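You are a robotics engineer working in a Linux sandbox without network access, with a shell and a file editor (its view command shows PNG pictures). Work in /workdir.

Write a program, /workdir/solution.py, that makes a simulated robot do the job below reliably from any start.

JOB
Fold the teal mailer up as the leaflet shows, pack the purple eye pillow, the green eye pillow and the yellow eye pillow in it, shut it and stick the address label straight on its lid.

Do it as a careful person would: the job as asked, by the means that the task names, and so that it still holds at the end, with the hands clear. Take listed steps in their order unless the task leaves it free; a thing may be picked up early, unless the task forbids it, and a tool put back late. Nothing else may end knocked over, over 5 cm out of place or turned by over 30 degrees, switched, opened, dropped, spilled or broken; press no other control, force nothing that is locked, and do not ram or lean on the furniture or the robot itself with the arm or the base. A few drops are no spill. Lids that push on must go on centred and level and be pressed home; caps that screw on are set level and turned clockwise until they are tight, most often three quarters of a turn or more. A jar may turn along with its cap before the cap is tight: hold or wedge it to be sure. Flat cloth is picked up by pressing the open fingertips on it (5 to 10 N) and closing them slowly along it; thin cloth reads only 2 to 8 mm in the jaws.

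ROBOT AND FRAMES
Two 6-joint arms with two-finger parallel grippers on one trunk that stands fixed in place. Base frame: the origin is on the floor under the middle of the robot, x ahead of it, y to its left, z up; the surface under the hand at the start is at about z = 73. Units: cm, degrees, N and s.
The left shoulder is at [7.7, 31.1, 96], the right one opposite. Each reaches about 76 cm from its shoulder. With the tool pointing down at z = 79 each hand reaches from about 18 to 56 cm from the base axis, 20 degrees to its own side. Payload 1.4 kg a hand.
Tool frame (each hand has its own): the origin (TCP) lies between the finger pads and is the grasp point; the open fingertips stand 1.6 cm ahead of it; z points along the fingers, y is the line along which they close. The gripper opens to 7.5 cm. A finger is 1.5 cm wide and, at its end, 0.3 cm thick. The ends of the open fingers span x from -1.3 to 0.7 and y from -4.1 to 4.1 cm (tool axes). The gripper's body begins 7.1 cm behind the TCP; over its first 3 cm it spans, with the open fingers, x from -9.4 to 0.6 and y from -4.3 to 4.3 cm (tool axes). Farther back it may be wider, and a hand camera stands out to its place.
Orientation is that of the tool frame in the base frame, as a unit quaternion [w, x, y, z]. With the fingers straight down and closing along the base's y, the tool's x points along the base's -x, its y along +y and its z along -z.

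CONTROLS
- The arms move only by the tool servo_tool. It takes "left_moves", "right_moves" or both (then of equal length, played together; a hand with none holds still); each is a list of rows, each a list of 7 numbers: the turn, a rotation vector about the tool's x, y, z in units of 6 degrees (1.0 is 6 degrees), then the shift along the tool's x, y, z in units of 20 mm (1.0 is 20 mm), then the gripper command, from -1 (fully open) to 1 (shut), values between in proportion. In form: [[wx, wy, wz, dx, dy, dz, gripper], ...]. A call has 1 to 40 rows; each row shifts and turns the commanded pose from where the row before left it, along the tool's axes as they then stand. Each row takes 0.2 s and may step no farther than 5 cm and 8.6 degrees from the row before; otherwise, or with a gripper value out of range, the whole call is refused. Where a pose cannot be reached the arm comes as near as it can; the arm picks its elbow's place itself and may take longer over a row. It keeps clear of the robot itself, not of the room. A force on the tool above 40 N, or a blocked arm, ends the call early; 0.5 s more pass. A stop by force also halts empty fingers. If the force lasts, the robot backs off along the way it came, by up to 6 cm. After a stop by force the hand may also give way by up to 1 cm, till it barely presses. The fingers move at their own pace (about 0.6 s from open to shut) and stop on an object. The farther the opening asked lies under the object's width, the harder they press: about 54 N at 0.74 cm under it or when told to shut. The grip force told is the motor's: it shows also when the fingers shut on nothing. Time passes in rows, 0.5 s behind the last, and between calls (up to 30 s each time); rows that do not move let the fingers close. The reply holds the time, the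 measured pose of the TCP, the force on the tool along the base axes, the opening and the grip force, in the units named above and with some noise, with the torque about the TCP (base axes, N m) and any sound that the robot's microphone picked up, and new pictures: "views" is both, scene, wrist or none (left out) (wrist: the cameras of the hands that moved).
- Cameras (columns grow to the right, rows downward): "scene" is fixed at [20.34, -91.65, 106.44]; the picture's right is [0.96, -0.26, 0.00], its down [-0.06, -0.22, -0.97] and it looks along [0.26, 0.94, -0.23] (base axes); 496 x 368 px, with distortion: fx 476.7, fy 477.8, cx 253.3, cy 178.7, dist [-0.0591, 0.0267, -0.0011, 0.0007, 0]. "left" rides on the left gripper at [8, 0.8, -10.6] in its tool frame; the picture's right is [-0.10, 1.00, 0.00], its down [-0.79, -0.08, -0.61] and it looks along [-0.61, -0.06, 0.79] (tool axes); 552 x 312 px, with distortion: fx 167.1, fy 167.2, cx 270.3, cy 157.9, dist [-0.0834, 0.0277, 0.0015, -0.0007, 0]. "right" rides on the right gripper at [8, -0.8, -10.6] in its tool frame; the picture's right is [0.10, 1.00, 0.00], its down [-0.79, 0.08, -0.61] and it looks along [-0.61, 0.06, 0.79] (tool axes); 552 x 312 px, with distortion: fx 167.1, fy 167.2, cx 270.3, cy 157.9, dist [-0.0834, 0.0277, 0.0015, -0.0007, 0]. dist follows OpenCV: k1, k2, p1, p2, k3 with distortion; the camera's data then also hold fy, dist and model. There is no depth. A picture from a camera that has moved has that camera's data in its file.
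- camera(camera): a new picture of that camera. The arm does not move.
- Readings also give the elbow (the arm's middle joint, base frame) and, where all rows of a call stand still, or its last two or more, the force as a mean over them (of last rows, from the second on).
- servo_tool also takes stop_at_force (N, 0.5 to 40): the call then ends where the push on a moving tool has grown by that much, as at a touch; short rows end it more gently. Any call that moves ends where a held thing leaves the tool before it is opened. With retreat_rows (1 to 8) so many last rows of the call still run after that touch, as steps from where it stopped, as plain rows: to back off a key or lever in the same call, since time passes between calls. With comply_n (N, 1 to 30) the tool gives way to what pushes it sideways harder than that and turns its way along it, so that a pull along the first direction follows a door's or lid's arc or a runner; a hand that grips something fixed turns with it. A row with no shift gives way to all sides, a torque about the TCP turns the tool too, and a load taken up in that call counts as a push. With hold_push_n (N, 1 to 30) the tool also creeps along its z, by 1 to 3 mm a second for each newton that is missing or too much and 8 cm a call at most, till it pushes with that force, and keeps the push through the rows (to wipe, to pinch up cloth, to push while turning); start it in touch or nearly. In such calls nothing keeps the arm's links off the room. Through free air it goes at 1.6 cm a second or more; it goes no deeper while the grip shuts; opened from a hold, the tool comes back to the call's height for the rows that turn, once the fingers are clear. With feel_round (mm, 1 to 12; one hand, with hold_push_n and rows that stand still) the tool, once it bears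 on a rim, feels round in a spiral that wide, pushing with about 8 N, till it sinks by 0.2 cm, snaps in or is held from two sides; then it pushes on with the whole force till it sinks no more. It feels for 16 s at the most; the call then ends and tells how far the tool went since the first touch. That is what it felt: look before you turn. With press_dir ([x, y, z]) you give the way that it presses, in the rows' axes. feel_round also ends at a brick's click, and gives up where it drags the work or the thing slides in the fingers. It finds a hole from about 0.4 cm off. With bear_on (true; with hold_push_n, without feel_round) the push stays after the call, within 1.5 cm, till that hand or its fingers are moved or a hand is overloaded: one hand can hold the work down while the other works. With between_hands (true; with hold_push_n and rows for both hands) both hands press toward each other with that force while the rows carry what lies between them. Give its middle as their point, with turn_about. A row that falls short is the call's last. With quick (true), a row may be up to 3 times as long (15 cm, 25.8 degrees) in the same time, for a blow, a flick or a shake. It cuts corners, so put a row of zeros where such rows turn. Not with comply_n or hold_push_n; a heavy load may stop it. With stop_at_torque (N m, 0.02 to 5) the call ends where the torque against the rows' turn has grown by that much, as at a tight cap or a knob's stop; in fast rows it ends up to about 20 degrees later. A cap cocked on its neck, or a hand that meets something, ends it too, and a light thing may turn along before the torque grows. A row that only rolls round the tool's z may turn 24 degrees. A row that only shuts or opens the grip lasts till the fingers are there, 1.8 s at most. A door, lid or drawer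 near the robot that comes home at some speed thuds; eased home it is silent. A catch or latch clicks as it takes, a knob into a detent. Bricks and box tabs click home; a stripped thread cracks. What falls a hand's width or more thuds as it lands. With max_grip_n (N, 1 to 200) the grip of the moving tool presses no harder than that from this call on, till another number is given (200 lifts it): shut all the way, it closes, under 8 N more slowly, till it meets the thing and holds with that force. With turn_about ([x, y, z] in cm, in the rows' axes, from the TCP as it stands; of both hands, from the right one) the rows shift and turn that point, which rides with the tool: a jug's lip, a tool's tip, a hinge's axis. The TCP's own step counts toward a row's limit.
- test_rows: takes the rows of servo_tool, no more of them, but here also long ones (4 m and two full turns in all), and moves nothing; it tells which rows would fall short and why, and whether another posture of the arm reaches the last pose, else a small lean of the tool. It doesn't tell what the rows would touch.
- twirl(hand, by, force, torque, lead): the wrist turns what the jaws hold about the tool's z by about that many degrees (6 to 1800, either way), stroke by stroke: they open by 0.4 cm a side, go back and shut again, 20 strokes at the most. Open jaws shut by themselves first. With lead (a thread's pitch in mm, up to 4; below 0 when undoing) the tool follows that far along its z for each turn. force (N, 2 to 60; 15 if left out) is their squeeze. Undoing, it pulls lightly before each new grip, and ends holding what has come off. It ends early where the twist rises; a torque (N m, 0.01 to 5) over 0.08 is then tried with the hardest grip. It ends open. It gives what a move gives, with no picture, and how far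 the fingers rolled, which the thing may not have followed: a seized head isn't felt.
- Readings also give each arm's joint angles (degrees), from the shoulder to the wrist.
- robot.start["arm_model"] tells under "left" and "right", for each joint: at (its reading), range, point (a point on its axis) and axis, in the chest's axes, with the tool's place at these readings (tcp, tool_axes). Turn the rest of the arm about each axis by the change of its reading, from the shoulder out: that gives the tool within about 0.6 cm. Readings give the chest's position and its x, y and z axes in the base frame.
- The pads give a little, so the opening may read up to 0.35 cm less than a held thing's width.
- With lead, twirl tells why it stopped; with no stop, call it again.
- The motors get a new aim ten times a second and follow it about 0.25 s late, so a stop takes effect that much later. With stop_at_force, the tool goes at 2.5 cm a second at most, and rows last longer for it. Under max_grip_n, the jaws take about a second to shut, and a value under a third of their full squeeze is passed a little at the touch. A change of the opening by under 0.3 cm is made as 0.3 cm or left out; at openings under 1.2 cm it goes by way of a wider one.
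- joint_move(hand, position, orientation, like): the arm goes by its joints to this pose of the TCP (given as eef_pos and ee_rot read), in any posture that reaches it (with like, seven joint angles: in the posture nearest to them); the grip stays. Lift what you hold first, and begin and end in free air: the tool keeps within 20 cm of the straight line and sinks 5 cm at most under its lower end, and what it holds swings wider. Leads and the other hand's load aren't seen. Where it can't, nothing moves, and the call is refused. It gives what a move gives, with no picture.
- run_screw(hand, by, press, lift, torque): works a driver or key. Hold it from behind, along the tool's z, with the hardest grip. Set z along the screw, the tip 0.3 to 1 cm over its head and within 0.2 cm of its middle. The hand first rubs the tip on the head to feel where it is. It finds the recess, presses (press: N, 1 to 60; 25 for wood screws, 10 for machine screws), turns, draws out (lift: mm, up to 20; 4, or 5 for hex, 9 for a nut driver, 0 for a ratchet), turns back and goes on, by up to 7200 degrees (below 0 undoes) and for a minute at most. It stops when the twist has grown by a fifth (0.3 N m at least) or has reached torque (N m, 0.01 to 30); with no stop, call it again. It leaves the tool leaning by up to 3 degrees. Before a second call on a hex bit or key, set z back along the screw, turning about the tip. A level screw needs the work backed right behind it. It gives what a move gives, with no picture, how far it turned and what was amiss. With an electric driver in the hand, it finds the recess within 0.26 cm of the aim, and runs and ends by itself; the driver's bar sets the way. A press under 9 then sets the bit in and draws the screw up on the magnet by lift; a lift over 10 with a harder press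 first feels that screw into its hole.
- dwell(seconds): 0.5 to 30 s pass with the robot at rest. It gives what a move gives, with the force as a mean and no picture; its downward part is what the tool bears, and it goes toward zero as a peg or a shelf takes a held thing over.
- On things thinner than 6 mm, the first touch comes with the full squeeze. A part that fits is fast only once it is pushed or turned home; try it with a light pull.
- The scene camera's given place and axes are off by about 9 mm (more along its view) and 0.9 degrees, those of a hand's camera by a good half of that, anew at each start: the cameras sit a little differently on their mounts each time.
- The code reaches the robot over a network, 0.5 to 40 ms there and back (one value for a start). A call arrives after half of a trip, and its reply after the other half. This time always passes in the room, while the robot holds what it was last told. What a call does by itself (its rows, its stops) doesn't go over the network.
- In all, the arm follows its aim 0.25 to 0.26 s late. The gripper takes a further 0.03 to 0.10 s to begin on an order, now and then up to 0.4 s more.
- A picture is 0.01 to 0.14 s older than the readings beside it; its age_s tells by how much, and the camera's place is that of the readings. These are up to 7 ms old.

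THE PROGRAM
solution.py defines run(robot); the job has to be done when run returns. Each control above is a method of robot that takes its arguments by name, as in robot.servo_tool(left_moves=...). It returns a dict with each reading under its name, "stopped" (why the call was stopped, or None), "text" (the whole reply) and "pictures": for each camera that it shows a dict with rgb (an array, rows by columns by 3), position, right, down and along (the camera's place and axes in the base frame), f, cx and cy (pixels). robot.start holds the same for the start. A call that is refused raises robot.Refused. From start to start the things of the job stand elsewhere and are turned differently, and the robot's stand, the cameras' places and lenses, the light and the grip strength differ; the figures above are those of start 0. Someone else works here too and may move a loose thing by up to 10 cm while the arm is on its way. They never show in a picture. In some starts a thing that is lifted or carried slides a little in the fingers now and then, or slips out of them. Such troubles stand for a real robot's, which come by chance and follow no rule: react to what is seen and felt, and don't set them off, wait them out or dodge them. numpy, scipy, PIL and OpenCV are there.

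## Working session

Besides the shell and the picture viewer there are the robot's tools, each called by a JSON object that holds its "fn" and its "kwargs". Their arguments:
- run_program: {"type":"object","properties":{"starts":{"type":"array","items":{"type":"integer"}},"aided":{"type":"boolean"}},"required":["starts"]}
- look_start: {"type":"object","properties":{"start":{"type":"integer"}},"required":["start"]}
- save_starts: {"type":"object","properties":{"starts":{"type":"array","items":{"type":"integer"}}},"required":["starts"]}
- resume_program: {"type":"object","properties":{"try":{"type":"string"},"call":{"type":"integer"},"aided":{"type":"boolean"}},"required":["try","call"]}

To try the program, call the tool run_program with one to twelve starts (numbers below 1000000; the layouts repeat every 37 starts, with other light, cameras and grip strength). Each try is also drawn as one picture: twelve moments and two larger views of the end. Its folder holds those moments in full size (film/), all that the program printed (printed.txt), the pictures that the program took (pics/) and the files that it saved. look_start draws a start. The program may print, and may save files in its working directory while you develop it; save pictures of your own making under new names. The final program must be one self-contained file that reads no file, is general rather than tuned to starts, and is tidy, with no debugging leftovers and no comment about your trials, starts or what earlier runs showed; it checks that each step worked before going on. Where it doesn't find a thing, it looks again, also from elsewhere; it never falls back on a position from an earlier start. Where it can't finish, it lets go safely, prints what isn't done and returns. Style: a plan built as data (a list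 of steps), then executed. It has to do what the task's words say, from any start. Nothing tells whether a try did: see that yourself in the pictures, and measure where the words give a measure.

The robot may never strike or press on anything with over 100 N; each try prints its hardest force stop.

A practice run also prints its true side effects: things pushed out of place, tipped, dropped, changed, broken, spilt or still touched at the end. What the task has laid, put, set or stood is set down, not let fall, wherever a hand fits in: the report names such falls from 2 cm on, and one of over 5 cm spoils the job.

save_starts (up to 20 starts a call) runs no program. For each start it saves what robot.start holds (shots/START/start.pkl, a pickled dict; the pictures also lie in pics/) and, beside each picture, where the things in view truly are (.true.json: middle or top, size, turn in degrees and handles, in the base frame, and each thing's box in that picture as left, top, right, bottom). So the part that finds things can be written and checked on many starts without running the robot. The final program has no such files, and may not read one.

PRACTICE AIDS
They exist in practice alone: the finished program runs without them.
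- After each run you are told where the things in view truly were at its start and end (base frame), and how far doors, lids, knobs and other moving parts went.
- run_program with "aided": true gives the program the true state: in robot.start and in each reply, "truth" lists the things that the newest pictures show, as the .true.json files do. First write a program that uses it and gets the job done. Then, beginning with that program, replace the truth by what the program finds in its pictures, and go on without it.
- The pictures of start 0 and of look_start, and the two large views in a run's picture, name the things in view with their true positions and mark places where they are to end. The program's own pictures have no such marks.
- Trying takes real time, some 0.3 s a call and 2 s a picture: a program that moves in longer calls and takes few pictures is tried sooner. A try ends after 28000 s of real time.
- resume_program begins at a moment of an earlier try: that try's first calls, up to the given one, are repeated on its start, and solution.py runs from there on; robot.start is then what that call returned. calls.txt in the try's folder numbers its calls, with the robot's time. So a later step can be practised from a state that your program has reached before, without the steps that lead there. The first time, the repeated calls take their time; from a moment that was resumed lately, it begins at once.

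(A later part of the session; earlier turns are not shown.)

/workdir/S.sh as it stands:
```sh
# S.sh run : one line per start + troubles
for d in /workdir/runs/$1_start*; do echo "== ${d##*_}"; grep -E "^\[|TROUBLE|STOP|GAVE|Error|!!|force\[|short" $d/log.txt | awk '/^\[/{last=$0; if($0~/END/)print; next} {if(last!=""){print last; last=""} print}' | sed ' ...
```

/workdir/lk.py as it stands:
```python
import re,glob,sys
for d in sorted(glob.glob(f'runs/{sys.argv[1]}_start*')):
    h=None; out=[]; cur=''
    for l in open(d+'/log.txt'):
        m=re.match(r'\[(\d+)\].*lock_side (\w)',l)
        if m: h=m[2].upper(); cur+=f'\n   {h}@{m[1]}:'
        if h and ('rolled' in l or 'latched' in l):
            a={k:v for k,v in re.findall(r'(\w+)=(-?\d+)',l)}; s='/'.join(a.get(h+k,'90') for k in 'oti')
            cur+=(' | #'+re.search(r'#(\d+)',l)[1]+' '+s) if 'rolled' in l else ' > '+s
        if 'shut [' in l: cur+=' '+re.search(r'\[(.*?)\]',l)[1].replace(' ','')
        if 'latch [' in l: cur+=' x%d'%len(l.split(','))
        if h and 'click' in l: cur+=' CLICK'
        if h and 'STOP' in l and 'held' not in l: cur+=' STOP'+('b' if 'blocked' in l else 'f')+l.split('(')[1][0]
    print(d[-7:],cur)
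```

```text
truly, at the start (base frame, cm): teal mailer middle [40.1, -12.3, 73.1], turned -110.0 degrees; eye pillow middle [32.7, 27.1, 73.9], turned 30.0 degrees; teal mailer inside top [40.5, -12.4, 73.3], turned -110.0 degrees; eye pillow middle [45.0, 30.1, 73.9], turned -152.0 degrees; eye pillow middle [55.7, 15.1, 73.9], turned 42.0 degrees; address label middle [59.9, -40.5, 80.5], turned -70.0 degrees; teal mailer front wall middle [30.8, -8.9, 73.1], turned to 0.0 degrees (shut 90.0, open 0.0); teal mailer right front ear middle [26.4, -21.6, 73.1], turned to -0.0 degrees (shut 90.0, open 0.0); teal mailer left front ear middle [35.5, 3.8, 73.1], turned to -0.0 degrees (shut 90.0, open 0.0); teal mailer right outer wall middle [35.3, -25.5, 73.1], turned to 0.0 degrees (shut 90.0, open 0.0); teal mailer left outer wall middle [44.9, 1.0, 73.1], turned to 0.0 degrees (shut 90.0, open 0.0); teal mailer right wall top middle [34.1, -28.9, 73.1], turned to 0.0 degrees (shut 90.0, open 0.0); teal mailer back wall middle [49.5, -15.6, 73.1], turned to -0.0 degrees (shut 90.0, open 0.0); teal mailer left wall top middle [46.1, 4.4, 73.1], turned to 0.0 degrees (shut 90.0, open 0.0); teal mailer left inner wall middle [47.3, 7.7, 73.1], turned to 0.0 degrees (shut 90.0, open 0.0); teal mailer right inner wall middle [32.9, -32.2, 73.1], turned to 0.0 degrees (shut 90.0, open 0.0)
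truly, at the end (base frame, cm): address label middle [59.9, -40.5, 80.5], turned -70.0 degrees; teal mailer left wall top middle [43.9, 13.0, 79.6], turned to 92.3 degrees (shut 90.0, open 0.0); teal mailer right wall top middle [48.3, -7.6, 79.7], turned to 86.4 degrees (shut 90.0, open 0.0); teal mailer left outer wall middle [43.9, 13.3, 76.4], turned to 89.6 degrees (shut 90.0, open 0.0); teal mailer right outer wall middle [48.4, -7.9, 76.4], turned to 89.6 degrees (shut 90.0, open 0.0); teal mailer left inner wall middle [44.0, 12.6, 76.4], turned to 87.0 degrees (shut 90.0, open 0.0); teal mailer right inner wall middle [48.2, -7.2, 76.5], turned to 92.9 degrees (shut 90.0, open 0.0); teal mailer front wall middle [39.6, 1.3, 76.4], turned to 89.3 degrees (shut 90.0, open 0.0); teal mailer lid middle [46.1, 2.7, 79.4], turned to 90.9 degrees (shut 90.0, open 0.0); foam insert middle [41.7, 43.5, 75.3], turned -89.0 degrees; label feeder middle [63.5, -39.2, 76.7], turned -70.0 degrees; greeting card middle [59.3, 42.5, 76.6], turned -90.0 degrees; card holder middle [59.2, 42.5, 73.9], turned -90.0 degrees; lavender tube middle [59.2, 49.5, 76.8], turned -90.0 degrees; mailer leaflet middle [84.1, -12.0, 86.3], turned -90.0 degrees; gift tray middle [41.7, 62.0, 75.1], turned -90.0 degrees
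truly, parts that move: teal mailer front wall turns from 90 (shut) to 0 (open) degrees: 0 at the start, 0 to 89.5 on the way, 89.3 at the end; teal mailer right front ear turns from 90 (shut) to 0 (open) degrees: -0 at the start, -0 to 167.2 on the way, 89.6 at the end; teal mailer left front ear turns from 90 (shut) to 0 (open) degrees: -0 at the start, -0 to 170.4 on the way, 89.6 at the end; teal mailer right outer wall turns from 90 (shut) to 0 (open) degrees: 0 at the start, -0.1 to 90.4 on the way, 89.6 at the end; teal mailer left outer wall turns from 90 (shut) to 0 (open) degrees: 0 at the start, 0 to 90.4 on the way, 89.6 at the end; teal mailer right wall top turns from 90 (shut) to 0 (open) degrees: 0 at the start, 0 to 95 on the way, 86.4 at the end; teal mailer back wall turns from 90 (shut) to 0 (open) degrees: -0 at the start, -0.1 to 150 on the way, 91.2 at the end; teal mailer left wall top turns from 90 (shut) to 0 (open) degrees: 0 at the start, -0.3 to 99.5 on the way, 92.3 at the end
gave up: take the label

start 29: the program ran to its end; ended at 1049 s after 702 calls; force stops 1, the hardest at 40 N; side effects: order box left front ear is still touched; order box left back ear is still touched; picture: runs/124_start29/film.png
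truly, at the start (base frame, cm): teal mailer middle [33.3, -7.6, 73.1], turned -70.0 degrees; eye pillow middle [29.7, 26.7, 73.9], turned -27.0 degrees; teal mailer inside top [33.7, -7.4, 73.3], turned -70.0 degrees; eye pillow middle [41.7, 24.5, 73.9], turned 10.0 degrees; eye pillow middle [53.7, 28.9, 73.9], turned -143.0 degrees; address label middle [51.4, -34.8, 80.5], turned -103.0 degrees; teal mailer left inner wall middle [26.0, 12.3, 73.1], turned to 0.0 degrees (shut 90.0, open 0.0); teal mailer left back ear middle [37.8, 8.5, 73.1], turned to 0.0 degrees (shut 90.0, open 0.0); teal mailer left wall top middle [27.2, 9.0, 73.1], turned to 0.0 degrees (shut 90.0, open 0.0); teal mailer left outer wall middle [28.4, 5.7, 73.1], turned to 0.0 degrees (shut 90.0, open 0.0); teal mailer left lid wing middle [47.7, 10.7, 73.1], turned to 0.0 degrees (shut 90.0, open 0.0); teal mailer front wall middle [24.1, -11.0, 73.1], turned to 0.0 degrees (shut 90.0, open 0.0); teal mailer left front ear middle [19.5, 1.7, 73.1], turned to -0.0 degrees (shut 90.0, open 0.0); teal mailer right front ear middle [28.8, -23.6, 73.1], turned to -0.0 degrees (shut 90.0, open 0.0); foam insert middle [36.7, 43.5, 75.3], turned -89.0 degrees; teal mailer back wall middle [42.6, -4.1, 73.1], turned to -0.0 degrees (shut 90.0, open 0.0)
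truly, at the end (base frame, cm): teal mailer middle [42.2, 2.6, 73.1], turned -76.0 degrees; eye pillow middle [35.0, 36.3, 73.9], turned 180.0 degrees; teal mailer inside top [42.6, 2.7, 73.3], turned -76.0 degrees; eye pillow middle [42.6, 36.7, 73.9], turned 0.0 degrees; eye pillow middle [52.2, 34.5, 74.8], turned 180.0 degrees; address label middle [48.7, -33.7, 77.5], turned -98.0 degrees; teal mailer left back ear middle [43.5, 13.3, 76.4], turned to 97.0 degrees (shut 90.0, open 0.0); teal mailer left outer wall middle [38.9, 16.3, 73.2], turned to 0.2 degrees (shut 90.0, open 0.0); teal mailer left front ear middle [34.8, 11.6, 77.2], turned to 89.8 degrees (shut 90.0, open 0.0); teal mailer left wall top middle [38.0, 19.8, 73.2], turned to -0.0 degrees (shut 90.0, open 0.0); teal mailer right inner wall middle [45.2, -9.9, 81.2], turned to 50.4 degrees (shut 90.0, open 0.0); teal mailer right front ear middle [39.8, -8.9, 77.2], turned to 87.6 degrees (shut 90.0, open 0.0); teal mailer right wall top middle [45.7, -12.0, 78.6], turned to 31.0 degrees (shut 90.0, open 0.0); teal mailer left inner wall middle [37.2, 23.2, 73.2], turned to -0.1 degrees (shut 90.0, open 0.0); teal mailer back wall middle [48.8, 4.2, 76.4], turned to 87.4 degrees (shut 90.0, open 0.0); teal mailer left lid wing middle [45.8, 15.9, 86.3], turned to 13.0 degrees (shut 90.0, open 0.0)
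truly, parts that move: teal mailer left inner wall turns from 90 (shut) to 0 (open) degrees: 0 at the start, -0.3 to 0 on the way, -0.1 at the end; teal mailer left back ear turns from 90 (shut) to 0 (open) degrees: 0 at the start, -29.7 to 153 on the way, 97 at the end; teal mailer left wall top turns from 90 (shut) to 0 (open) degrees: 0 at the start, -0.2 to 0.7 on the way, -0 at the end; teal mailer left outer wall turns from 90 (shut) to 0 (open) degrees: 0 at the start, 0 to 6.5 on the way, 0.2 at the end; teal mailer left lid wing turns from 90 (shut) to 0 (open) degrees: 0 at the start, 0 to 36.8 on the way, 13 at the end; teal mailer front wall turns from 90 (shut) to 0 (open) degrees: 0 at the start, 0 to 88.1 on the way, 67.7 at the end; teal mailer left front ear turns from 90 (shut) to 0 (open) degrees: -0 at the start, -0 to 164 on the way, 89.8 at the end; teal mailer right front ear turns from 90 (shut) to 0 (open) degrees: -0 at the start, -0.3 to 168.4 on the way, 87.6 at the end
gave up: fold the front and the right side

start 31: the program ran to its end; ended at 849 s after 549 calls; force stops 0; side effects: none; picture: runs/124_start31/film.png
truly, at the start (base frame, cm): teal mailer middle [41.4, -1.9, 73.1], turned -105.0 degrees; eye pillow middle [31.9, 33.2, 73.9], turned -28.0 degrees; teal mailer inside top [41.8, -2.0, 73.3], turned -105.0 degrees; eye pillow middle [43.0, 38.2, 73.9], turned -175.0 degrees; eye pillow middle [56.7, 33.0, 73.9], turned 118.0 degrees; address label middle [52.2, -37.8, 80.5], turned -71.0 degrees; guide rod middle [38.4, -58.0, 75.0], turned -90.0 degrees; tear bar middle [33.5, -58.0, 75.4], turned -90.0 degrees; bar holder middle [35.7, -58.0, 74.0], turned -90.0 degrees; cheek plate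 middle [51.7, -54.6, 76.4], turned -90.0 degrees; cheek plate middle [51.7, -58.2, 76.4], turned -90.0 degrees; cheek plate middle [51.7, -61.8, 76.4], turned 90.0 degrees; teal mailer left front ear middle [35.6, 13.7, 73.1], turned to -0.0 degrees (shut 90.0, open 0.0); cheek holder middle [51.7, -60.0, 73.7], turned -90.0 degrees; label feeder middle [55.8, -36.6, 76.7], turned -71.0 degrees; cheek plate middle [51.7, -65.4, 76.4], turned -90.0 degrees
truly, at the end (base frame, cm): address label middle [52.3, -37.9, 80.5], turned -71.0 degrees; teal mailer lid middle [45.1, 1.2, 79.4], turned to 91.1 degrees (shut 90.0, open 0.0); teal mailer right wall top middle [47.4, -9.0, 79.7], turned to 87.3 degrees (shut 90.0, open 0.0); teal mailer back wall middle [51.5, 2.7, 76.4], turned to 90.9 degrees (shut 90.0, open 0.0); teal mailer tuck flap middle [38.8, -0.2, 76.3], turned to 88.5 degrees (shut 90.0, open 0.0); teal mailer front wall middle [38.5, -0.2, 76.4], turned to 89.4 degrees (shut 90.0, open 0.0); teal mailer right inner wall middle [47.3, -8.7, 76.5], turned to 92.1 degrees (shut 90.0, open 0.0); teal mailer right outer wall middle [47.4, -9.4, 76.4], turned to 89.6 degrees (shut 90.0, open 0.0); teal mailer left wall top middle [42.7, 11.5, 79.7], turned to 85.5 degrees (shut 90.0, open 0.0); teal mailer left inner wall middle [42.8, 11.1, 76.5], turned to 93.8 degrees (shut 90.0, open 0.0); teal mailer left outer wall middle [42.7, 11.8, 76.4], turned to 89.6 degrees (shut 90.0, open 0.0); label feeder middle [55.9, -36.7, 76.7], turned -71.0 degrees; mailer leaflet middle [84.1, -2.0, 86.3], turned -90.0 degrees; cheek plate middle [51.7, -54.6, 76.4], turned -90.0 degrees; guide rod middle [38.4, -58.0, 75.0], turned -90.0 degrees; tear bar middle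 [33.5, -58.0, 75.4], turned -90.0 degrees
truly, parts that move: teal mailer left front ear turns from 90 (shut) to 0 (open) degrees: -0 at the start, -0 to 169.8 on the way, 89.6 at the end; teal mailer right inner wall turns from 90 (shut) to 0 (open) degrees: 0 at the start, 0 to 110.6 on the way, 92.1 at the end; teal mailer right wall top turns from 90 (shut) to 0 (open) degrees: 0 at the start, 0 to 97.1 on the way, 87.3 at the end; teal mailer right outer wall turns from 90 (shut) to 0 (open) degrees: 0 at the start, -0.2 to 90.4 on the way, 89.6 at the end; teal mailer right front ear turns from 90 (shut) to 0 (open) degrees: -0 at the start, -0.2 to 167.7 on the way, 89.6 at the end; teal mailer left inner wall turns from 90 (shut) to 0 (open) degrees: 0 at the start, -0.4 to 110.4 on the way, 93.8 at the end; teal mailer right back ear turns from 90 (shut) to 0 (open) degrees: 0 at the start, -15.6 to 165.5 on the way, 89.6 at the end; teal mailer left wall top turns from 90 (shut) to 0 (open) degrees: 0 at the start, -0.3 to 99.3 on the way, 85.5 at the end
gave up: stick the label on
```

```bash
cd /workdir; sh S.sh 124 | grep -v "held thing" | grep -v "click" | awk '/^\[/{l=$0; if($0~/END/)print; next} {if(l!=""&&$0!~/^==/)print l; l=""; print}' | head -150
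```

```text
== start15
[52] t=79 1.0 clear_pillows
 STOP row 2 (left hand): the force on the tool passed its limit a of 3
 TROUBLE row 2 (left hand):  40 N
[283] t=442 6.8 lock_side right
 TROUBLE the right side wall does not lock []
[373] t=567 6.8 lock_side right
 TROUBLE the right side wall does not lock []
[528] t=802 6.8 lock_side right
 TROUBLE the right side wall does not lock []
GAVE UP 1918 s real
== start18
[248] t=414 6.8 lock_side right
 TROUBLE the right side wall does not lock []
[385] t=631 6.4 hold_ears
 STOP row 8 (left hand): the force on the tool passed its limit a of 8
 TROUBLE row 8 (left hand):  40 N
[447] t=721 6.8 lock_side right
 TROUBLE the right side wall does not lock []
GAVE UP 1615 s real
== start19
[395] t=626 9.0 pack green
 STOP row 1 (left hand): the force on the tool passed its limit a of 1
 TROUBLE row 1 (left hand):  45 N
[436] t=678 9.0 pack green
 force[442] left [-10. -0. 31.]
 STOP row 1 (left hand): the force on the tool passed its limit a of 1
 TROUBLE row 1 (left hand):  56 N
[456] t=696 9.0 pack green
 force[462] left [-10. -0. 32.]
 STOP row 1 (left hand): the force on the tool passed its limit a of 1
 TROUBLE row 1 (left hand):  56 N
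GAVE UP 1410 s real
== start21
[280] t=447 6.8 lock_side right
 STOP row 1 (left hand): the force on the tool passed its limit a of 5
[534] END t=843 1743 s real
== start22
[109] t=170 3.1 raise_back
 TROUBLE the back panel stands at -3 degrees []
[279] t=439 6.8 lock_side right
 force[287] right [-11. -12. 26.]
 TROUBLE the right side wall does not lock []
[394] t=592 6.8 lock_side right
 STOP row 8 (right hand): the force on the tool passed its limit of 8
 TROUBLE row 8 (right hand):  40 N
[479] t=698 6.8 lock_side right
 STOP row 8 (right hand): the force on the tool passed its limit of 8
 TROUBLE row 8 (right hand):  40 N
GAVE UP 1581 s real
== start24
[544] END t=849 1760 s real
== start25
[404] t=661 7.4 lock_side left
 STOP row 5 (left hand): the arm was blocked; the commanded pose of 5
[615] END t=991 1866 s real
== start28
[52] t=78 1.0 clear_pillows
 STOP row 1 (left hand): the force on the tool passed its limit a of 3
 TROUBLE row 1 (left hand):  40 N
[555] t=856 14.0 take_label
 TROUBLE the right hand cannot reach []
[565] t=866 14.0 take_label
 TROUBLE the right hand cannot reach []
[573] t=868 14.0 take_label
 TROUBLE the right hand cannot reach []
GAVE UP 1786 s real
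== start29
[52] t=78 1.0 clear_pillows
 STOP row 2 (left hand): the force on the tool passed its limit a of 3
 TROUBLE row 2 (left hand):  40 N
[274] t=426 6.8 lock_side right
 TROUBLE the right side wall does not lock []
[464] t=708 6.8 lock_side right
 force[478] right [-11. -3. 28.]
 TROUBLE the right side wall does not lock []
[648] t=988 6.8 lock_side right
 TROUBLE the right side wall does not lock []
GAVE UP 2073 s real
== start31
[506] t=805 15.2 check_label
 TROUBLE the label is askew []
[524] t=826 15.2 check_label
 TROUBLE the label is askew []
[542] t=846 15.2 check_label
 TROUBLE the label is askew []
GAVE UP 1729 s real
== start90
[590] END t=906 1766 s real
== start94
[541] END t=852 1624 s real
```

```bash
cd /workdir; ls; wc -l src/*; python3 lk.py 124 | head -150
```

```text
K.sh
L.sh
P.py
S.sh
X.py
Y.py
__pycache__
ba.py
box.py
build.py
cal.py
cal2.py
cam.py
colfit.py
core.py
crop.py
design.py
dev.py
dp.py
dry.py
dry2.py
dryall.sh
e1.py
ed.py
ex.py
fit.py
fitk.py
flat.py
ft.py
ft2.py
kin.py
labtrack.py
last.sh
lay.py
lg.sh
lib.py
lk.py
lt.py
mock.py
mont.py
old
ops.py
pics
poses.pkl
prog.py
runs
shots
show.py
solution.py
src
start0
sv.py
t1.py
t10.py
t11.py
t12.py
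t13.py
t14.py
t15.py
t2.py
t3.py
t4.py
t5.py
t6.py
t7.py
t8.py
t9.py
tab.py
tab2.py
tips.py
tt.py
v
viz.py
world.py
   127 src/1_geometry.py
   299 src/2_arms.py
   123 src/3_card.py
   268 src/4_sight.py
   115 src/5_eyes.py
   123 src/6_things.py
   290 src/7a_poses.py
   187 src/7b_moves.py
   235 src/8a_survey.py
   349 src/8b_fold.py
   229 src/8c_finish.py
    68 src/9_plan.py
  2413 total
start15 
   R@283: | #100 91/42/87 2.07,1.6 | #104 71/41/70 0.0,0.0 | #108 91/12/99 2.79,2.79
   R@373: | #126 88/31/115 0.92,0.92 x10 > 90/71/103 | #134 91/-6/124 1.09,1.09 x10 > 90/70/104 | #142 78/-11/128 4.35,4.35
   R@528: | #162 24/31/122 0.22,0.22 | #166 88/27/88 0.0,0.0 | #172 89/31/120 0.83,0.83 x10 > 90/72/102
start18 
   R@248: | #88 90/66/69 0.86,0.86 x10 > 90/71/104 | #94 88/40/108 0.83,0.83 x10 > 90/69/109 | #100 90/-7/124 3.55,3.55 STOPfl
   R@447: | #136 16/36/135 0.24,0.24 | #140 11/28/120 0.22,0.22 | #144 10/25/112 0.22,0.22
start19 
   R@255: | #92 90/68/71 0.86,0.86 x10 > 90/70/105 | #98 88/58/95 0.85,0.85 CLICK x4 > 90/81/98
   L@350: | #108 90/99/38 1.61,1.1 CLICK x2 > 90/90/90 STOPfl STOPfl STOPfl
start21 
   R@280: | #99 90/95/41 1.4,0.87 STOPfl CLICK x2 > 90/83/96
   L@331: | #109 90/99/36 1.49,1.12 CLICK x2 > 90/87/94
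start22 
   R@279: | #110 90/90/90 0.23,0.23 | #114 90/90/90 0.23,0.23 | #118 90/90/90 0.23,0.23
   R@394: | #146 92/18/83 0.0,0.0 | #150 90/20/83 0.0,0.0 STOPfr
   R@479: | #174 92/12/78 0.0,0.0 | #180 92/12/83 0.0,0.0 STOPfr
start24 
   R@282: | #103 90/97/42 1.51,0.87 CLICK x2 > 90/83/96
   L@327: | #113 90/99/43 1.62,0.87 CLICK x2 > 90/90/90
start25 
   R@258: | #94 90/71/71 0.87,0.87 x10 > 90/70/105 | #100 88/56/96 0.84,0.84 x10 > 90/71/104 | #106 88/55/96 0.84,0.84 CLICK x8 > 90/80/99
   L@404: | #116 90/99/40 1.52,1.29 STOPbl CLICK x2 > 90/84/96
start28 
   R@330: | #117 90/95/45 1.46,0.85 CLICK x2 > 90/90/90
   L@376: | #127 90/100/38 1.71,1.57 CLICK x2 > 90/94/87
start29 
   R@274: | #95 90/58/78 0.84,0.84 x10 > 90/72/102 | #101 88/54/98 0.84,0.84 x10 > 89/73/100 | #107 88/56/98 0.84,0.84 x10 > 90/70/104
   R@464: | #127 90/32/66 0.63,0.63 x10 > 85/40/92 | #135 90/51/100 0.84,0.84 x10 > 89/73/100 | #143 88/52/101 0.84,0.84 x10 > 90/71/104
   R@648: | #163 39/50/75 0.0,0.0 | #169 91/74/16 0.0,0.0 | #175 91/22/70 0.0,0.0
start31 
   R@258: | #99 90/97/37 1.48,1.04 CLICK x2 > 90/84/96
   L@303: | #109 90/99/37 1.46,1.12 CLICK x2 > 90/86/90
start90 
   R@273: | #100 90/67/71 0.86,0.86 x10 > 90/72/102 | #106 88/56/96 0.85,0.85 CLICK x6 > 90/81/99
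   L@374: | #116 90/100/39 1.6,1.26 CLICK x2 > 90/90/90
start94 
   R@261: | #95 90/90/51 1.6,1.22 CLICK x4 > 90/85/94
   L@312: | #105 90/99/40 1.72,1.28 CLICK x2 > 90/90/90
```

```bash
cd /workdir; cat src/8b_fold.py
```

```text
# ---------------------------------------------------------------- folding the tray

class Folder(Surveyor):
    """Folds the walls. A step that finds its work done already returns at once."""

    def bent(self, name, angle):
        return self.card.angle[name] >= angle

    def check(self, h, angles, *least, doubt=10):
        """Look whether the creases rest at about these angles, and at least at those given after them."""
        self.expect(angles, doubt, {name: self.card.angle[name] for name in angles})
        if not self.look(h):
            self.inspect(h)
        for name, low in zip(angles, least):
            self.require_bent(name, low)

    def lies_at(self, part, slack=1):
        return (np.abs(self.sites[part] - self.card.place()) < slack * vec(1.5, 1.5, 4)).all()

    def shift(self, h, part):
        """Slide the card, which the hand holds, to the site for a part of the work."""
        if self.lies_at(part):
            return
        moved, way = self.card.copy(self.sites[part]), self.way[h]
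        goal = way.turned(self.card.centre, rot(EZ, moved.yaw - self.card.yaw)).but(moved.centre - self.card.centre)
        self.move(h, goal, speed=5, turn=12)
        self.card = moved

    def hold_down(self, u, v, tilts, force):
        def make():
            ways = [pin(self.card, u, v, *tilts, roll) for roll in (0, 5, 10, 15, 20)]
            return self.choose(RIGHT, lambda way: [way.but(F=-force * EZ)], ways)[0][0]

        self.approach(RIGHT, lambda: make().but(11 * EZ))
        way = make()
        self.move(RIGHT, way.but(1.2 * EZ), way.but(.6 * EZ), way, way.but(F=-force * EZ), speed=15)

    def pinch_up(self, h, way, length, turn):
        """Pinch a flat panel between its crease and its edge and roll the hand; False if the edge slips off."""
        def standing(p, o):
            return way.but(p=p, at=vec(way.at[0], np.sign(way.at[1]) * (o / 2 + .15), way.at[2]))

        out = unit(way.R[:, 1] * (1, 1, 0)) * -np.sign(way.at[1])
        axis, p = np.cross(out, EZ), way.p + out * (way.o - length - .6)
        self.move(h, way.but(2 * EZ), way.but(EZ), speed=15)
        self.driver.settle(h, .2)
        self.move(h, way, way.but(F=-13 * EZ, T=-.3 * axis), speed=4, hold=1)
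        self.move(h, standing(p, length - .1).but(o=0, F=-13 * EZ, T=-.3 * axis), hold=8, grip=8)
        held = self.gap(h, length - .2)
        p = self.driver.point(h, standing(p, held).at)
        for a, give in ((14, .8), (turn, 1.5)):
            if self.gap(h, held) > max(held - give, length - 1.5):
                self.move(h, standing(p, held).but(R=rot(axis, a) @ way.R, o=0, F=-14 * EZ), turn=20)
        if self.gap(h, held) < max(held, length - .5) - 1.5:
            self.lift(h, 2 * EZ)
            self.move(h, way.but(5 * EZ), grip=200)
            return False
        self.driver.wait(3)
        way = standing(p - .3 * out, 7.5).but(o=7.5, F=-4 * EZ)
        self.move(h, way.but(R=self.way[h].R), hold=1, grip=200)
        self.move(h, way, way.but(F=-12 * EZ))
        self.lift(h, 8 * EZ)
        return True

    def prise(self, name, u, v, length, tilts, turn, enough):
        """Raise a panel on the left so far that a finger gets under it."""
        def make(tilt):
            return flat_pinch(self.card, u, v, length, self.card.ori(tilt), min(7.5, length + 1.3))

        def pressed(tilt):
            return [rolled(self.card, make(tilt), a).but(F=-14 * EZ) for a in (0, turn)]

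        for _ in range(5):
            if self.bent(name, enough):
                return
            (tilt,), _ = self.choose(LEFT, pressed, tilts)
            self.approach(LEFT, lambda: make(tilt).but(9 * EZ))
            raised = self.pinch_up(LEFT, make(tilt), length, turn)
            self.check(LEFT, {name: .55 * turn - 6 if raised else self.card.angle[name]}, doubt=6)
        self.require_bent(name, enough)

    def lay_straight(self):
        """Press on the flat card with both hands and draw it to its site."""
        def make(card, h, u, v, tilt):
            return pin(card, u, SIDE[h] * v, tilt, SIDE[h] * 10)

        def stroke(h, *place):
            start, end = (make(card, h, *place) for card in (self.card, there))
            force = 12 * ((end.p - start.p) / max(norm(end.p - start.p), 2) * .55 - EZ)
            return [start.but(2 * EZ), start, start.but(F=-12 * EZ), start.but(F=force), end.but(F=force),
                    end.but(F=-6 * EZ), end, end.but(9 * EZ)]

        def stops(h, *place):
            return [way.but(x * EX) for way in stroke(h, *place)[3:5] for x in (0, 2.5)]

        there = self.card.copy(self.sites['flat'])
        for _ in range(4):
            if self.lies_at('flat'):
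                return
            places = {h: self.choose(h, lambda *place: stops(h, *place), (0, -4, 4, 9), (14, 9), (-15, -30, 0, 12))[0]
                      for h in HANDS}
            self.go(LEFT, make(self.card, LEFT, *places[LEFT]).but(9 * EZ))
            self.approach(RIGHT, lambda: make(self.card, RIGHT, *places[RIGHT]).but(9 * EZ))
            ways = {h: stroke(h, *places[h]) for h in HANDS}
            self.driver.move({h: ways[h][:1] for h in HANDS}, speed=15)
            self.driver.move({h: ways[h][1:-1] for h in HANDS}, speed=5, turn=12)
            self.driver.move({h: ways[h][-1:] for h in HANDS}, speed=15)
            before, self.card = self.card.place(), there
            if not self.look(*HANDS, places=np.linspace(before, there.place(), 4)[:3]):
                self.inspect(*HANDS)
        self.require(self.lies_at('flat', 2), 'the mailer does not follow the hands')

    def onto_lid(self):
        self.approach(LEFT, lambda: round_lid(self.card, self.card.angle['back'])[0])
        self.move(LEFT, *round_lid(self.card, self.card.angle['back']))

    def off_lid(self, a):
        far, near = round_lid(self.card, a)
        self.move(LEFT, near, hold=1)
        self.move(LEFT, far)

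    def raise_back(self):
        """Get under the left wing and lift the lid, and the back wall with it, right over."""
        self.hold_down(-3.5, -9.2, (-12, -50), 20)
        self.approach(LEFT, lambda: under_wing(self.card, 16.7).but(9 * EZ))
        self.move(LEFT, under_wing(self.card, 16.7), under_wing(self.card, 11), speed=6)
        self.move(LEFT, under_lid(self.card, 8), hold=3)
        self.move(LEFT, *(under_lid(self.card, a) for a in (16, 25, 35, 45, 55)), speed=6)
        over = [under_lid(self.card, a) for a in range(66, 147, 10)]
        self.move(LEFT, *over[:None if self.rooms(LEFT, over[-1:])[0] > -1.2 else -1], speed=8)
        self.move(LEFT, *(under_lid(self.card, a, 70) for a in (115, 100, 85, 70)), speed=8)
        self.off_lid(68)
        self.lift(RIGHT, 11 * EZ)
        self.check(LEFT, {'back': 69, 'lid': 0, 'left wing': 15}, 45)

    def crease_back(self):
        """Press the back wall nearly flat, so that it springs back to nearly upright."""
        self.hold_down(-5.2, -14.8, (5, -35), 22)
        a = min(self.card.angle['back'] - 10, 65)
        self.go(LEFT, behind_wall(self.card, a, 180, out=8))
        self.move(LEFT, behind_wall(self.card, a, 180), *(behind_wall(self.card, a, 72) for a in range(70, 141, 10)),
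                  speed=8)
        for a, push in ((148, 5), (152, 11), (156, 16)):
            self.move(LEFT, behind_wall(self.card, a, 0, push), speed=4, hold=2)
        self.move(LEFT, *(behind_wall(self.card, a, 90) for a in (145, 132, 119, 106, 93, 80, 72)),
                  behind_wall(self.card, 72, 180, out=8), speed=9)
        self.lift(RIGHT, 11 * EZ)
        self.expect({'left back ear': -12, 'right back ear': -12, 'right wing': -4}, 6)
        self.check(LEFT, {'back': 80}, 72, doubt=6)

    def carry_by_lid(self):
        self.onto_lid()
        a = self.card.angle['back']
        way = under_lid(self.card, a, 180, 0, 0)
        self.move(LEFT, way.but(o=2.5, at=tip(.9)))
        self.move(LEFT, way, hold=2, grip=200)
        self.require_grip(LEFT, 'lid')
        self.shift(LEFT, 'front')
        self.require_grip(LEFT, 'lid')
        self.off_lid(a)
        self.check(LEFT, {'back': a}, 65, doubt=4)

    def over_front(self):
        """The right hand's rear finger comes to stand on the base, with the other one before the front wall."""
        self.approach(RIGHT, lambda: wall_clamp(self.card, 7.5, 0, -5.9).but(11 * EZ))
        way = wall_clamp(self.card, 7.5, 0, -5.9)
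        self.move(RIGHT, way.but(4.5 * EZ), way.but(EZ), way, way.but(F=-11 * EZ), speed=14)

    def raise_front(self):
        """Lift the front wall by its left ear, and hand it over to the right hand."""
        self.prise('left front ear', -9.5, 10.5, 6.02, (0, -10), 40, 9)
        self.go(LEFT, ear_handle(self.card, 0, 2.2, 5).but(7 * EZ))
        self.hold_down(.5, -6, (-22, -25), 21)
        self.look(LEFT, aim=LEFT)
        self.move(LEFT, *(ear_handle(self.card, 0, 2.2, out).but(.5 * EZ) for out in (5, 0)))
        self.move(LEFT, ear_handle(self.card, 0), hold=4, grip=15)
        self.require_grip(LEFT, 'front ear')
        self.expect({'front': 35, 'left front ear': 28}, 8)
        self.move(LEFT, *(ear_handle(self.card, a) for a in range(10, 71, 10)), speed=5)
        self.driver.wait(3)
        self.move(LEFT, ear_handle(self.card, 35).slack())
        self.lift(RIGHT, 11 * EZ)
        self.over_front()
        self.require_grip(LEFT, 'front ear')
        self.move(LEFT, *(ear_handle(self.card, a) for a in (46, 58, 70)), speed=6)
        self.move(RIGHT, wall_clamp(self.card, 3.2, 11), hold=2)
        self.move(LEFT, ear_handle(self.card, 68, 3), ear_handle(self.card, 68, 3, 5).but(1.5 * EZ), grip=200)
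        self.move(LEFT, hover(self.way[LEFT], 7), speed=14)
        self.expect({'left front ear': 16}, 6)

    def clamp_front(self):
        """Shut the right hand on the front wall: it comes upright between the fingers."""
        if self.bent('front', 25):
            self.over_front()
        else:
            self.raise_front()
        self.move(RIGHT, *(wall_clamp(self.card, o) for o in np.arange(self.way[RIGHT].o - .4, 1.8, -.4)),
                  wall_clamp(self.card, 0, 11, -6.65), hold=4, grip=200)
        self.move(RIGHT, self.way[RIGHT].but(F=-17 * EZ))
        self.require_grip(RIGHT, 'front wall')
        self.accept(RIGHT)
        self.expect({'front': 87}, 4)

    def fold_ear(self, h, wall):
        """Push an ear right over, so that it springs back to about a right angle."""
        name, back = f'{h} {wall} ear', wall == 'back'
        for _ in range(3):
            if self.bent(name, 76):
                return
            start = -26 if self.card.angle[name] < 50 else 5
            self.approach(h, lambda: hover(beside_ear(self.card, h, wall, start), 6 if back else 3))
            angles = start, *np.linspace(start + 16, 165 if back else 152, 13)
            self.move(h, beside_ear(self.card, h, wall, start), *(behind_ear(self.card, h, wall, a) for a in angles),
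                      speed=7, hold=3)
            self.lift(h, self.card.towards(-1.5 if back else 1.5, 0, 7))
            self.check(h, {name: 84})
        self.require_bent(name, 68)

    def tap_back(self):
        """Freshen the back wall's crease."""
        self.onto_lid()
        self.move(LEFT, *(under_lid(self.card, a, 75, 6, 0) for a in (88, 100, 85)))
        self.off_lid(79)
        self.check(LEFT, {'back': 78}, 66, doubt=6)

    def hold_ears(self):
        """Pinch the tips of both left ears and draw them down to the base: that holds both walls upright."""
        def over():
            return ear_tips(self.card, self.card.angle['back'], 5).but(self.card.towards(-2, .5, 9))

        self.approach(LEFT, over)
        card, a = self.card, self.card.angle['back']
        way = ear_tips(card, a, 5).but(card.towards(0, .5))
        self.move(LEFT, way.but(card.towards(-1, 0, 4)), way)
        self.driver.settle(LEFT, .2)
        self.move(LEFT, ear_tips(card, a, 1.3), hold=2)
        self.move(LEFT, ear_tips(card, a), hold=6, grip=8)
        self.move(LEFT, *(ear_tips(card, b, 0, 4) for b in np.linspace(a, 91, 4)[1:]), speed=3, hold=1)
        self.move(LEFT, ear_tips(card, 91, 0, 13).but(-.4 * EZ), speed=.3, hold=1)
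        self.move(LEFT, self.way[LEFT].but(), hold=2, grip=12)
        self.require_grip(LEFT, 'ears', .4, .3)
        self.move(RIGHT, self.way[RIGHT].slack(o=3), hold=2)
        self.lift(RIGHT, 10 * EZ)
        self.move(LEFT, ear_tips(card, 91).but(.1 * EZ))
        self.shift(LEFT, RIGHT)
        self.move(LEFT, self.way[LEFT].but(-.3 * EZ, F=-13 * EZ))
        self.expect({'back': 90, 'front': 87, 'left back ear': 90, 'left front ear': 90}, 5)

    def clear_wing(self, h):
        """Bend a wing, and the lid with it, a little backwards: else the side wall catches on its edge."""
        if self.bent(f'{h} outer', 20):
            return
        way = before_wing(self.card, h, 3)
        self.go(h, way.but(self.card.towards(-2, SIDE[h], 2)))
        self.move(h, way, before_wing(self.card, h, 11.2), speed=7, hold=2)
        self.move(h, way)
        self.expect({f'{h} wing': -3, 'lid': -6}, 4)

    def roll_side(self, h):
        """Roll a side wall up, over the ears and down inside. The other hand tips the tray if the wall lies flat."""
        g, held = OTHER[h], self.way[OTHER[h]]
        self.approach(h, lambda: hover(under_side(self.card, h, 25.7), 9))
        card = self.card
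        flat = card.on(f'{h} inner', 0, SIDE[h] * 24.3)[2] < TABLE + 4
        ways, tipped = rolls(card, h, flat), held.turned(card.at(0, SIDE[g] * 10.8), rot(card.towards(SIDE[h], 0), 7))
        if flat:
            self.move(g, held.but(F=-3 * EZ), tipped.but(F=-3 * EZ), turn=15)
        self.move(h, under_side(card, h, 25.7), under_side(card, h, 22.6 if flat else 20.5))
        self.driver.move({g: [held.but(F=-3 * EZ) if flat else held, held], h: ways[:2]}, turn=15)
        self.move(h, *ways[2:6], speed=8)
        self.move(h, *ways[6:], speed=5)
        self.expect({f'{h} outer': 47, f'{h} top': 45, f'{h} inner': 40}, 15)

    def shut_side(self, h):
        """Shut the fingers on the double wall. If its tabs catch on the base, it is lifted a little."""
        def closing(o, z):
            return Way(self.card.at(1.9, SIDE[h] * 11, z), self.card.ori(-44), o, tip(SIDE[h] * o / 2))

        self.move(h, closing(2.6, 3.2), closing(1.7, 3.5), closing(0, 3.8).but(self.card.towards(0, -.5 * SIDE[h])),
                  hold=4, grip=35, speed=2)
        if 1.1 < self.gap(h, .9) < 2.3:
            self.move(h, self.way[h].but(.7 * EZ), hold=4, grip=200)
        self.require_grip(h, 'side wall', 1.1, .5)

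    def press_side(self, h, ease, force):
        """Squeeze the wall, so that its tabs stand over their slots, lean on it and ease the grip till they sink."""
        palm = palm_on_side(self.card, h, 1.4)
        self.move(h, palm.but(.3 * EZ), speed=4, hold=1)
        self.move(h, self.way[h].but(o=0), hold=4, grip=200)
        self.require_grip(h, 'side wall', 1.1, .5)
        self.move(h, palm.but(o=0, F=-force * EZ), hold=1)
        self.move(h, self.way[h].but(o=self.gap(h, .85) - ease), hold=4)
        self.move(h, self.way[h].but(o=1.4, F=-14 * EZ), hold=3)

    def latch_side(self, h):
        self.move(h, self.way[h].slack(o=1.4), hold=2)
        for ease, force in ((.08, 18), (.07, 18), (.11, 21), (.07, 21), (.14, 21)):
            if not self.locked(h):
                with contextlib.suppress(Trouble):
                    self.press_side(h, ease, force)

    def lock_side(self, h):
        self.clicks_before.setdefault(h, self.driver.clicks)
        for _ in range(3):
            self.roll_side(h)
            with contextlib.suppress(Trouble):
                self.shut_side(h)
                self.latch_side(h)
            self.move(h, self.way[h].slack(.8 * EZ))
            self.move(h, self.way[h].but(o=max(self.driver.opening(h), 2.5)), hold=2, grip=200)
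            if self.locked(h):
                return self.expect(ROLLED[h], 2)
            self.off_side(h)
        raise Trouble(f'the {h} side wall does not lock')

    def seat_side(self, h):
        """Press a wall that has clicked right down."""
        palm = palm_on_side(self.card, h, 1.4)
        self.move(h, palm.but(.3 * EZ), palm, palm.but(F=-16 * EZ), speed=4, hold=3)

    def locked(self, h):
        return self.driver.clicks > self.clicks_before.get(h, np.inf)

    def grip_side(self, u, z, tilt):
        """The right hand, which stands round the right wall, takes hold of it."""
        way = side_grip(self.card, RIGHT, u, z, tilt, 2.6)
        self.move(RIGHT, way.but(EZ), way)
        self.move(RIGHT, way.but(o=0), hold=3, grip=200)
        self.require_grip(RIGHT, 'side wall', .95, .35)

    def slide_tray(self, part, force):
        self.move(RIGHT, self.way[RIGHT].but(F=-EZ))
        self.shift(RIGHT, part)
        self.move(RIGHT, self.way[RIGHT].but(F=-force * EZ))
        self.require_grip(RIGHT, 'side wall', .95, .35)

    def take_tray(self, part, u, z, tilt, force):
        """Slide the tray to a site by its right wall, and keep it pressed to the table there."""
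        self.approach(RIGHT, lambda: side_grip(self.card, RIGHT, u, 3, tilt, 2.6).but(self.card.towards(-2, 0, 7)))
        self.grip_side(u, z, tilt)
        self.slide_tray(part, force)

    def off_side(self, h):
        way, o = self.way[h].slack(), min(self.driver.opening(h) + 2, 7.5)
        self.move(h, way)
        self.move(h, way.but(o=o), hold=1, grip=200)
        self.move(h, way.but(self.card.towards(-4, 0, 9), o=o), speed=14)
```

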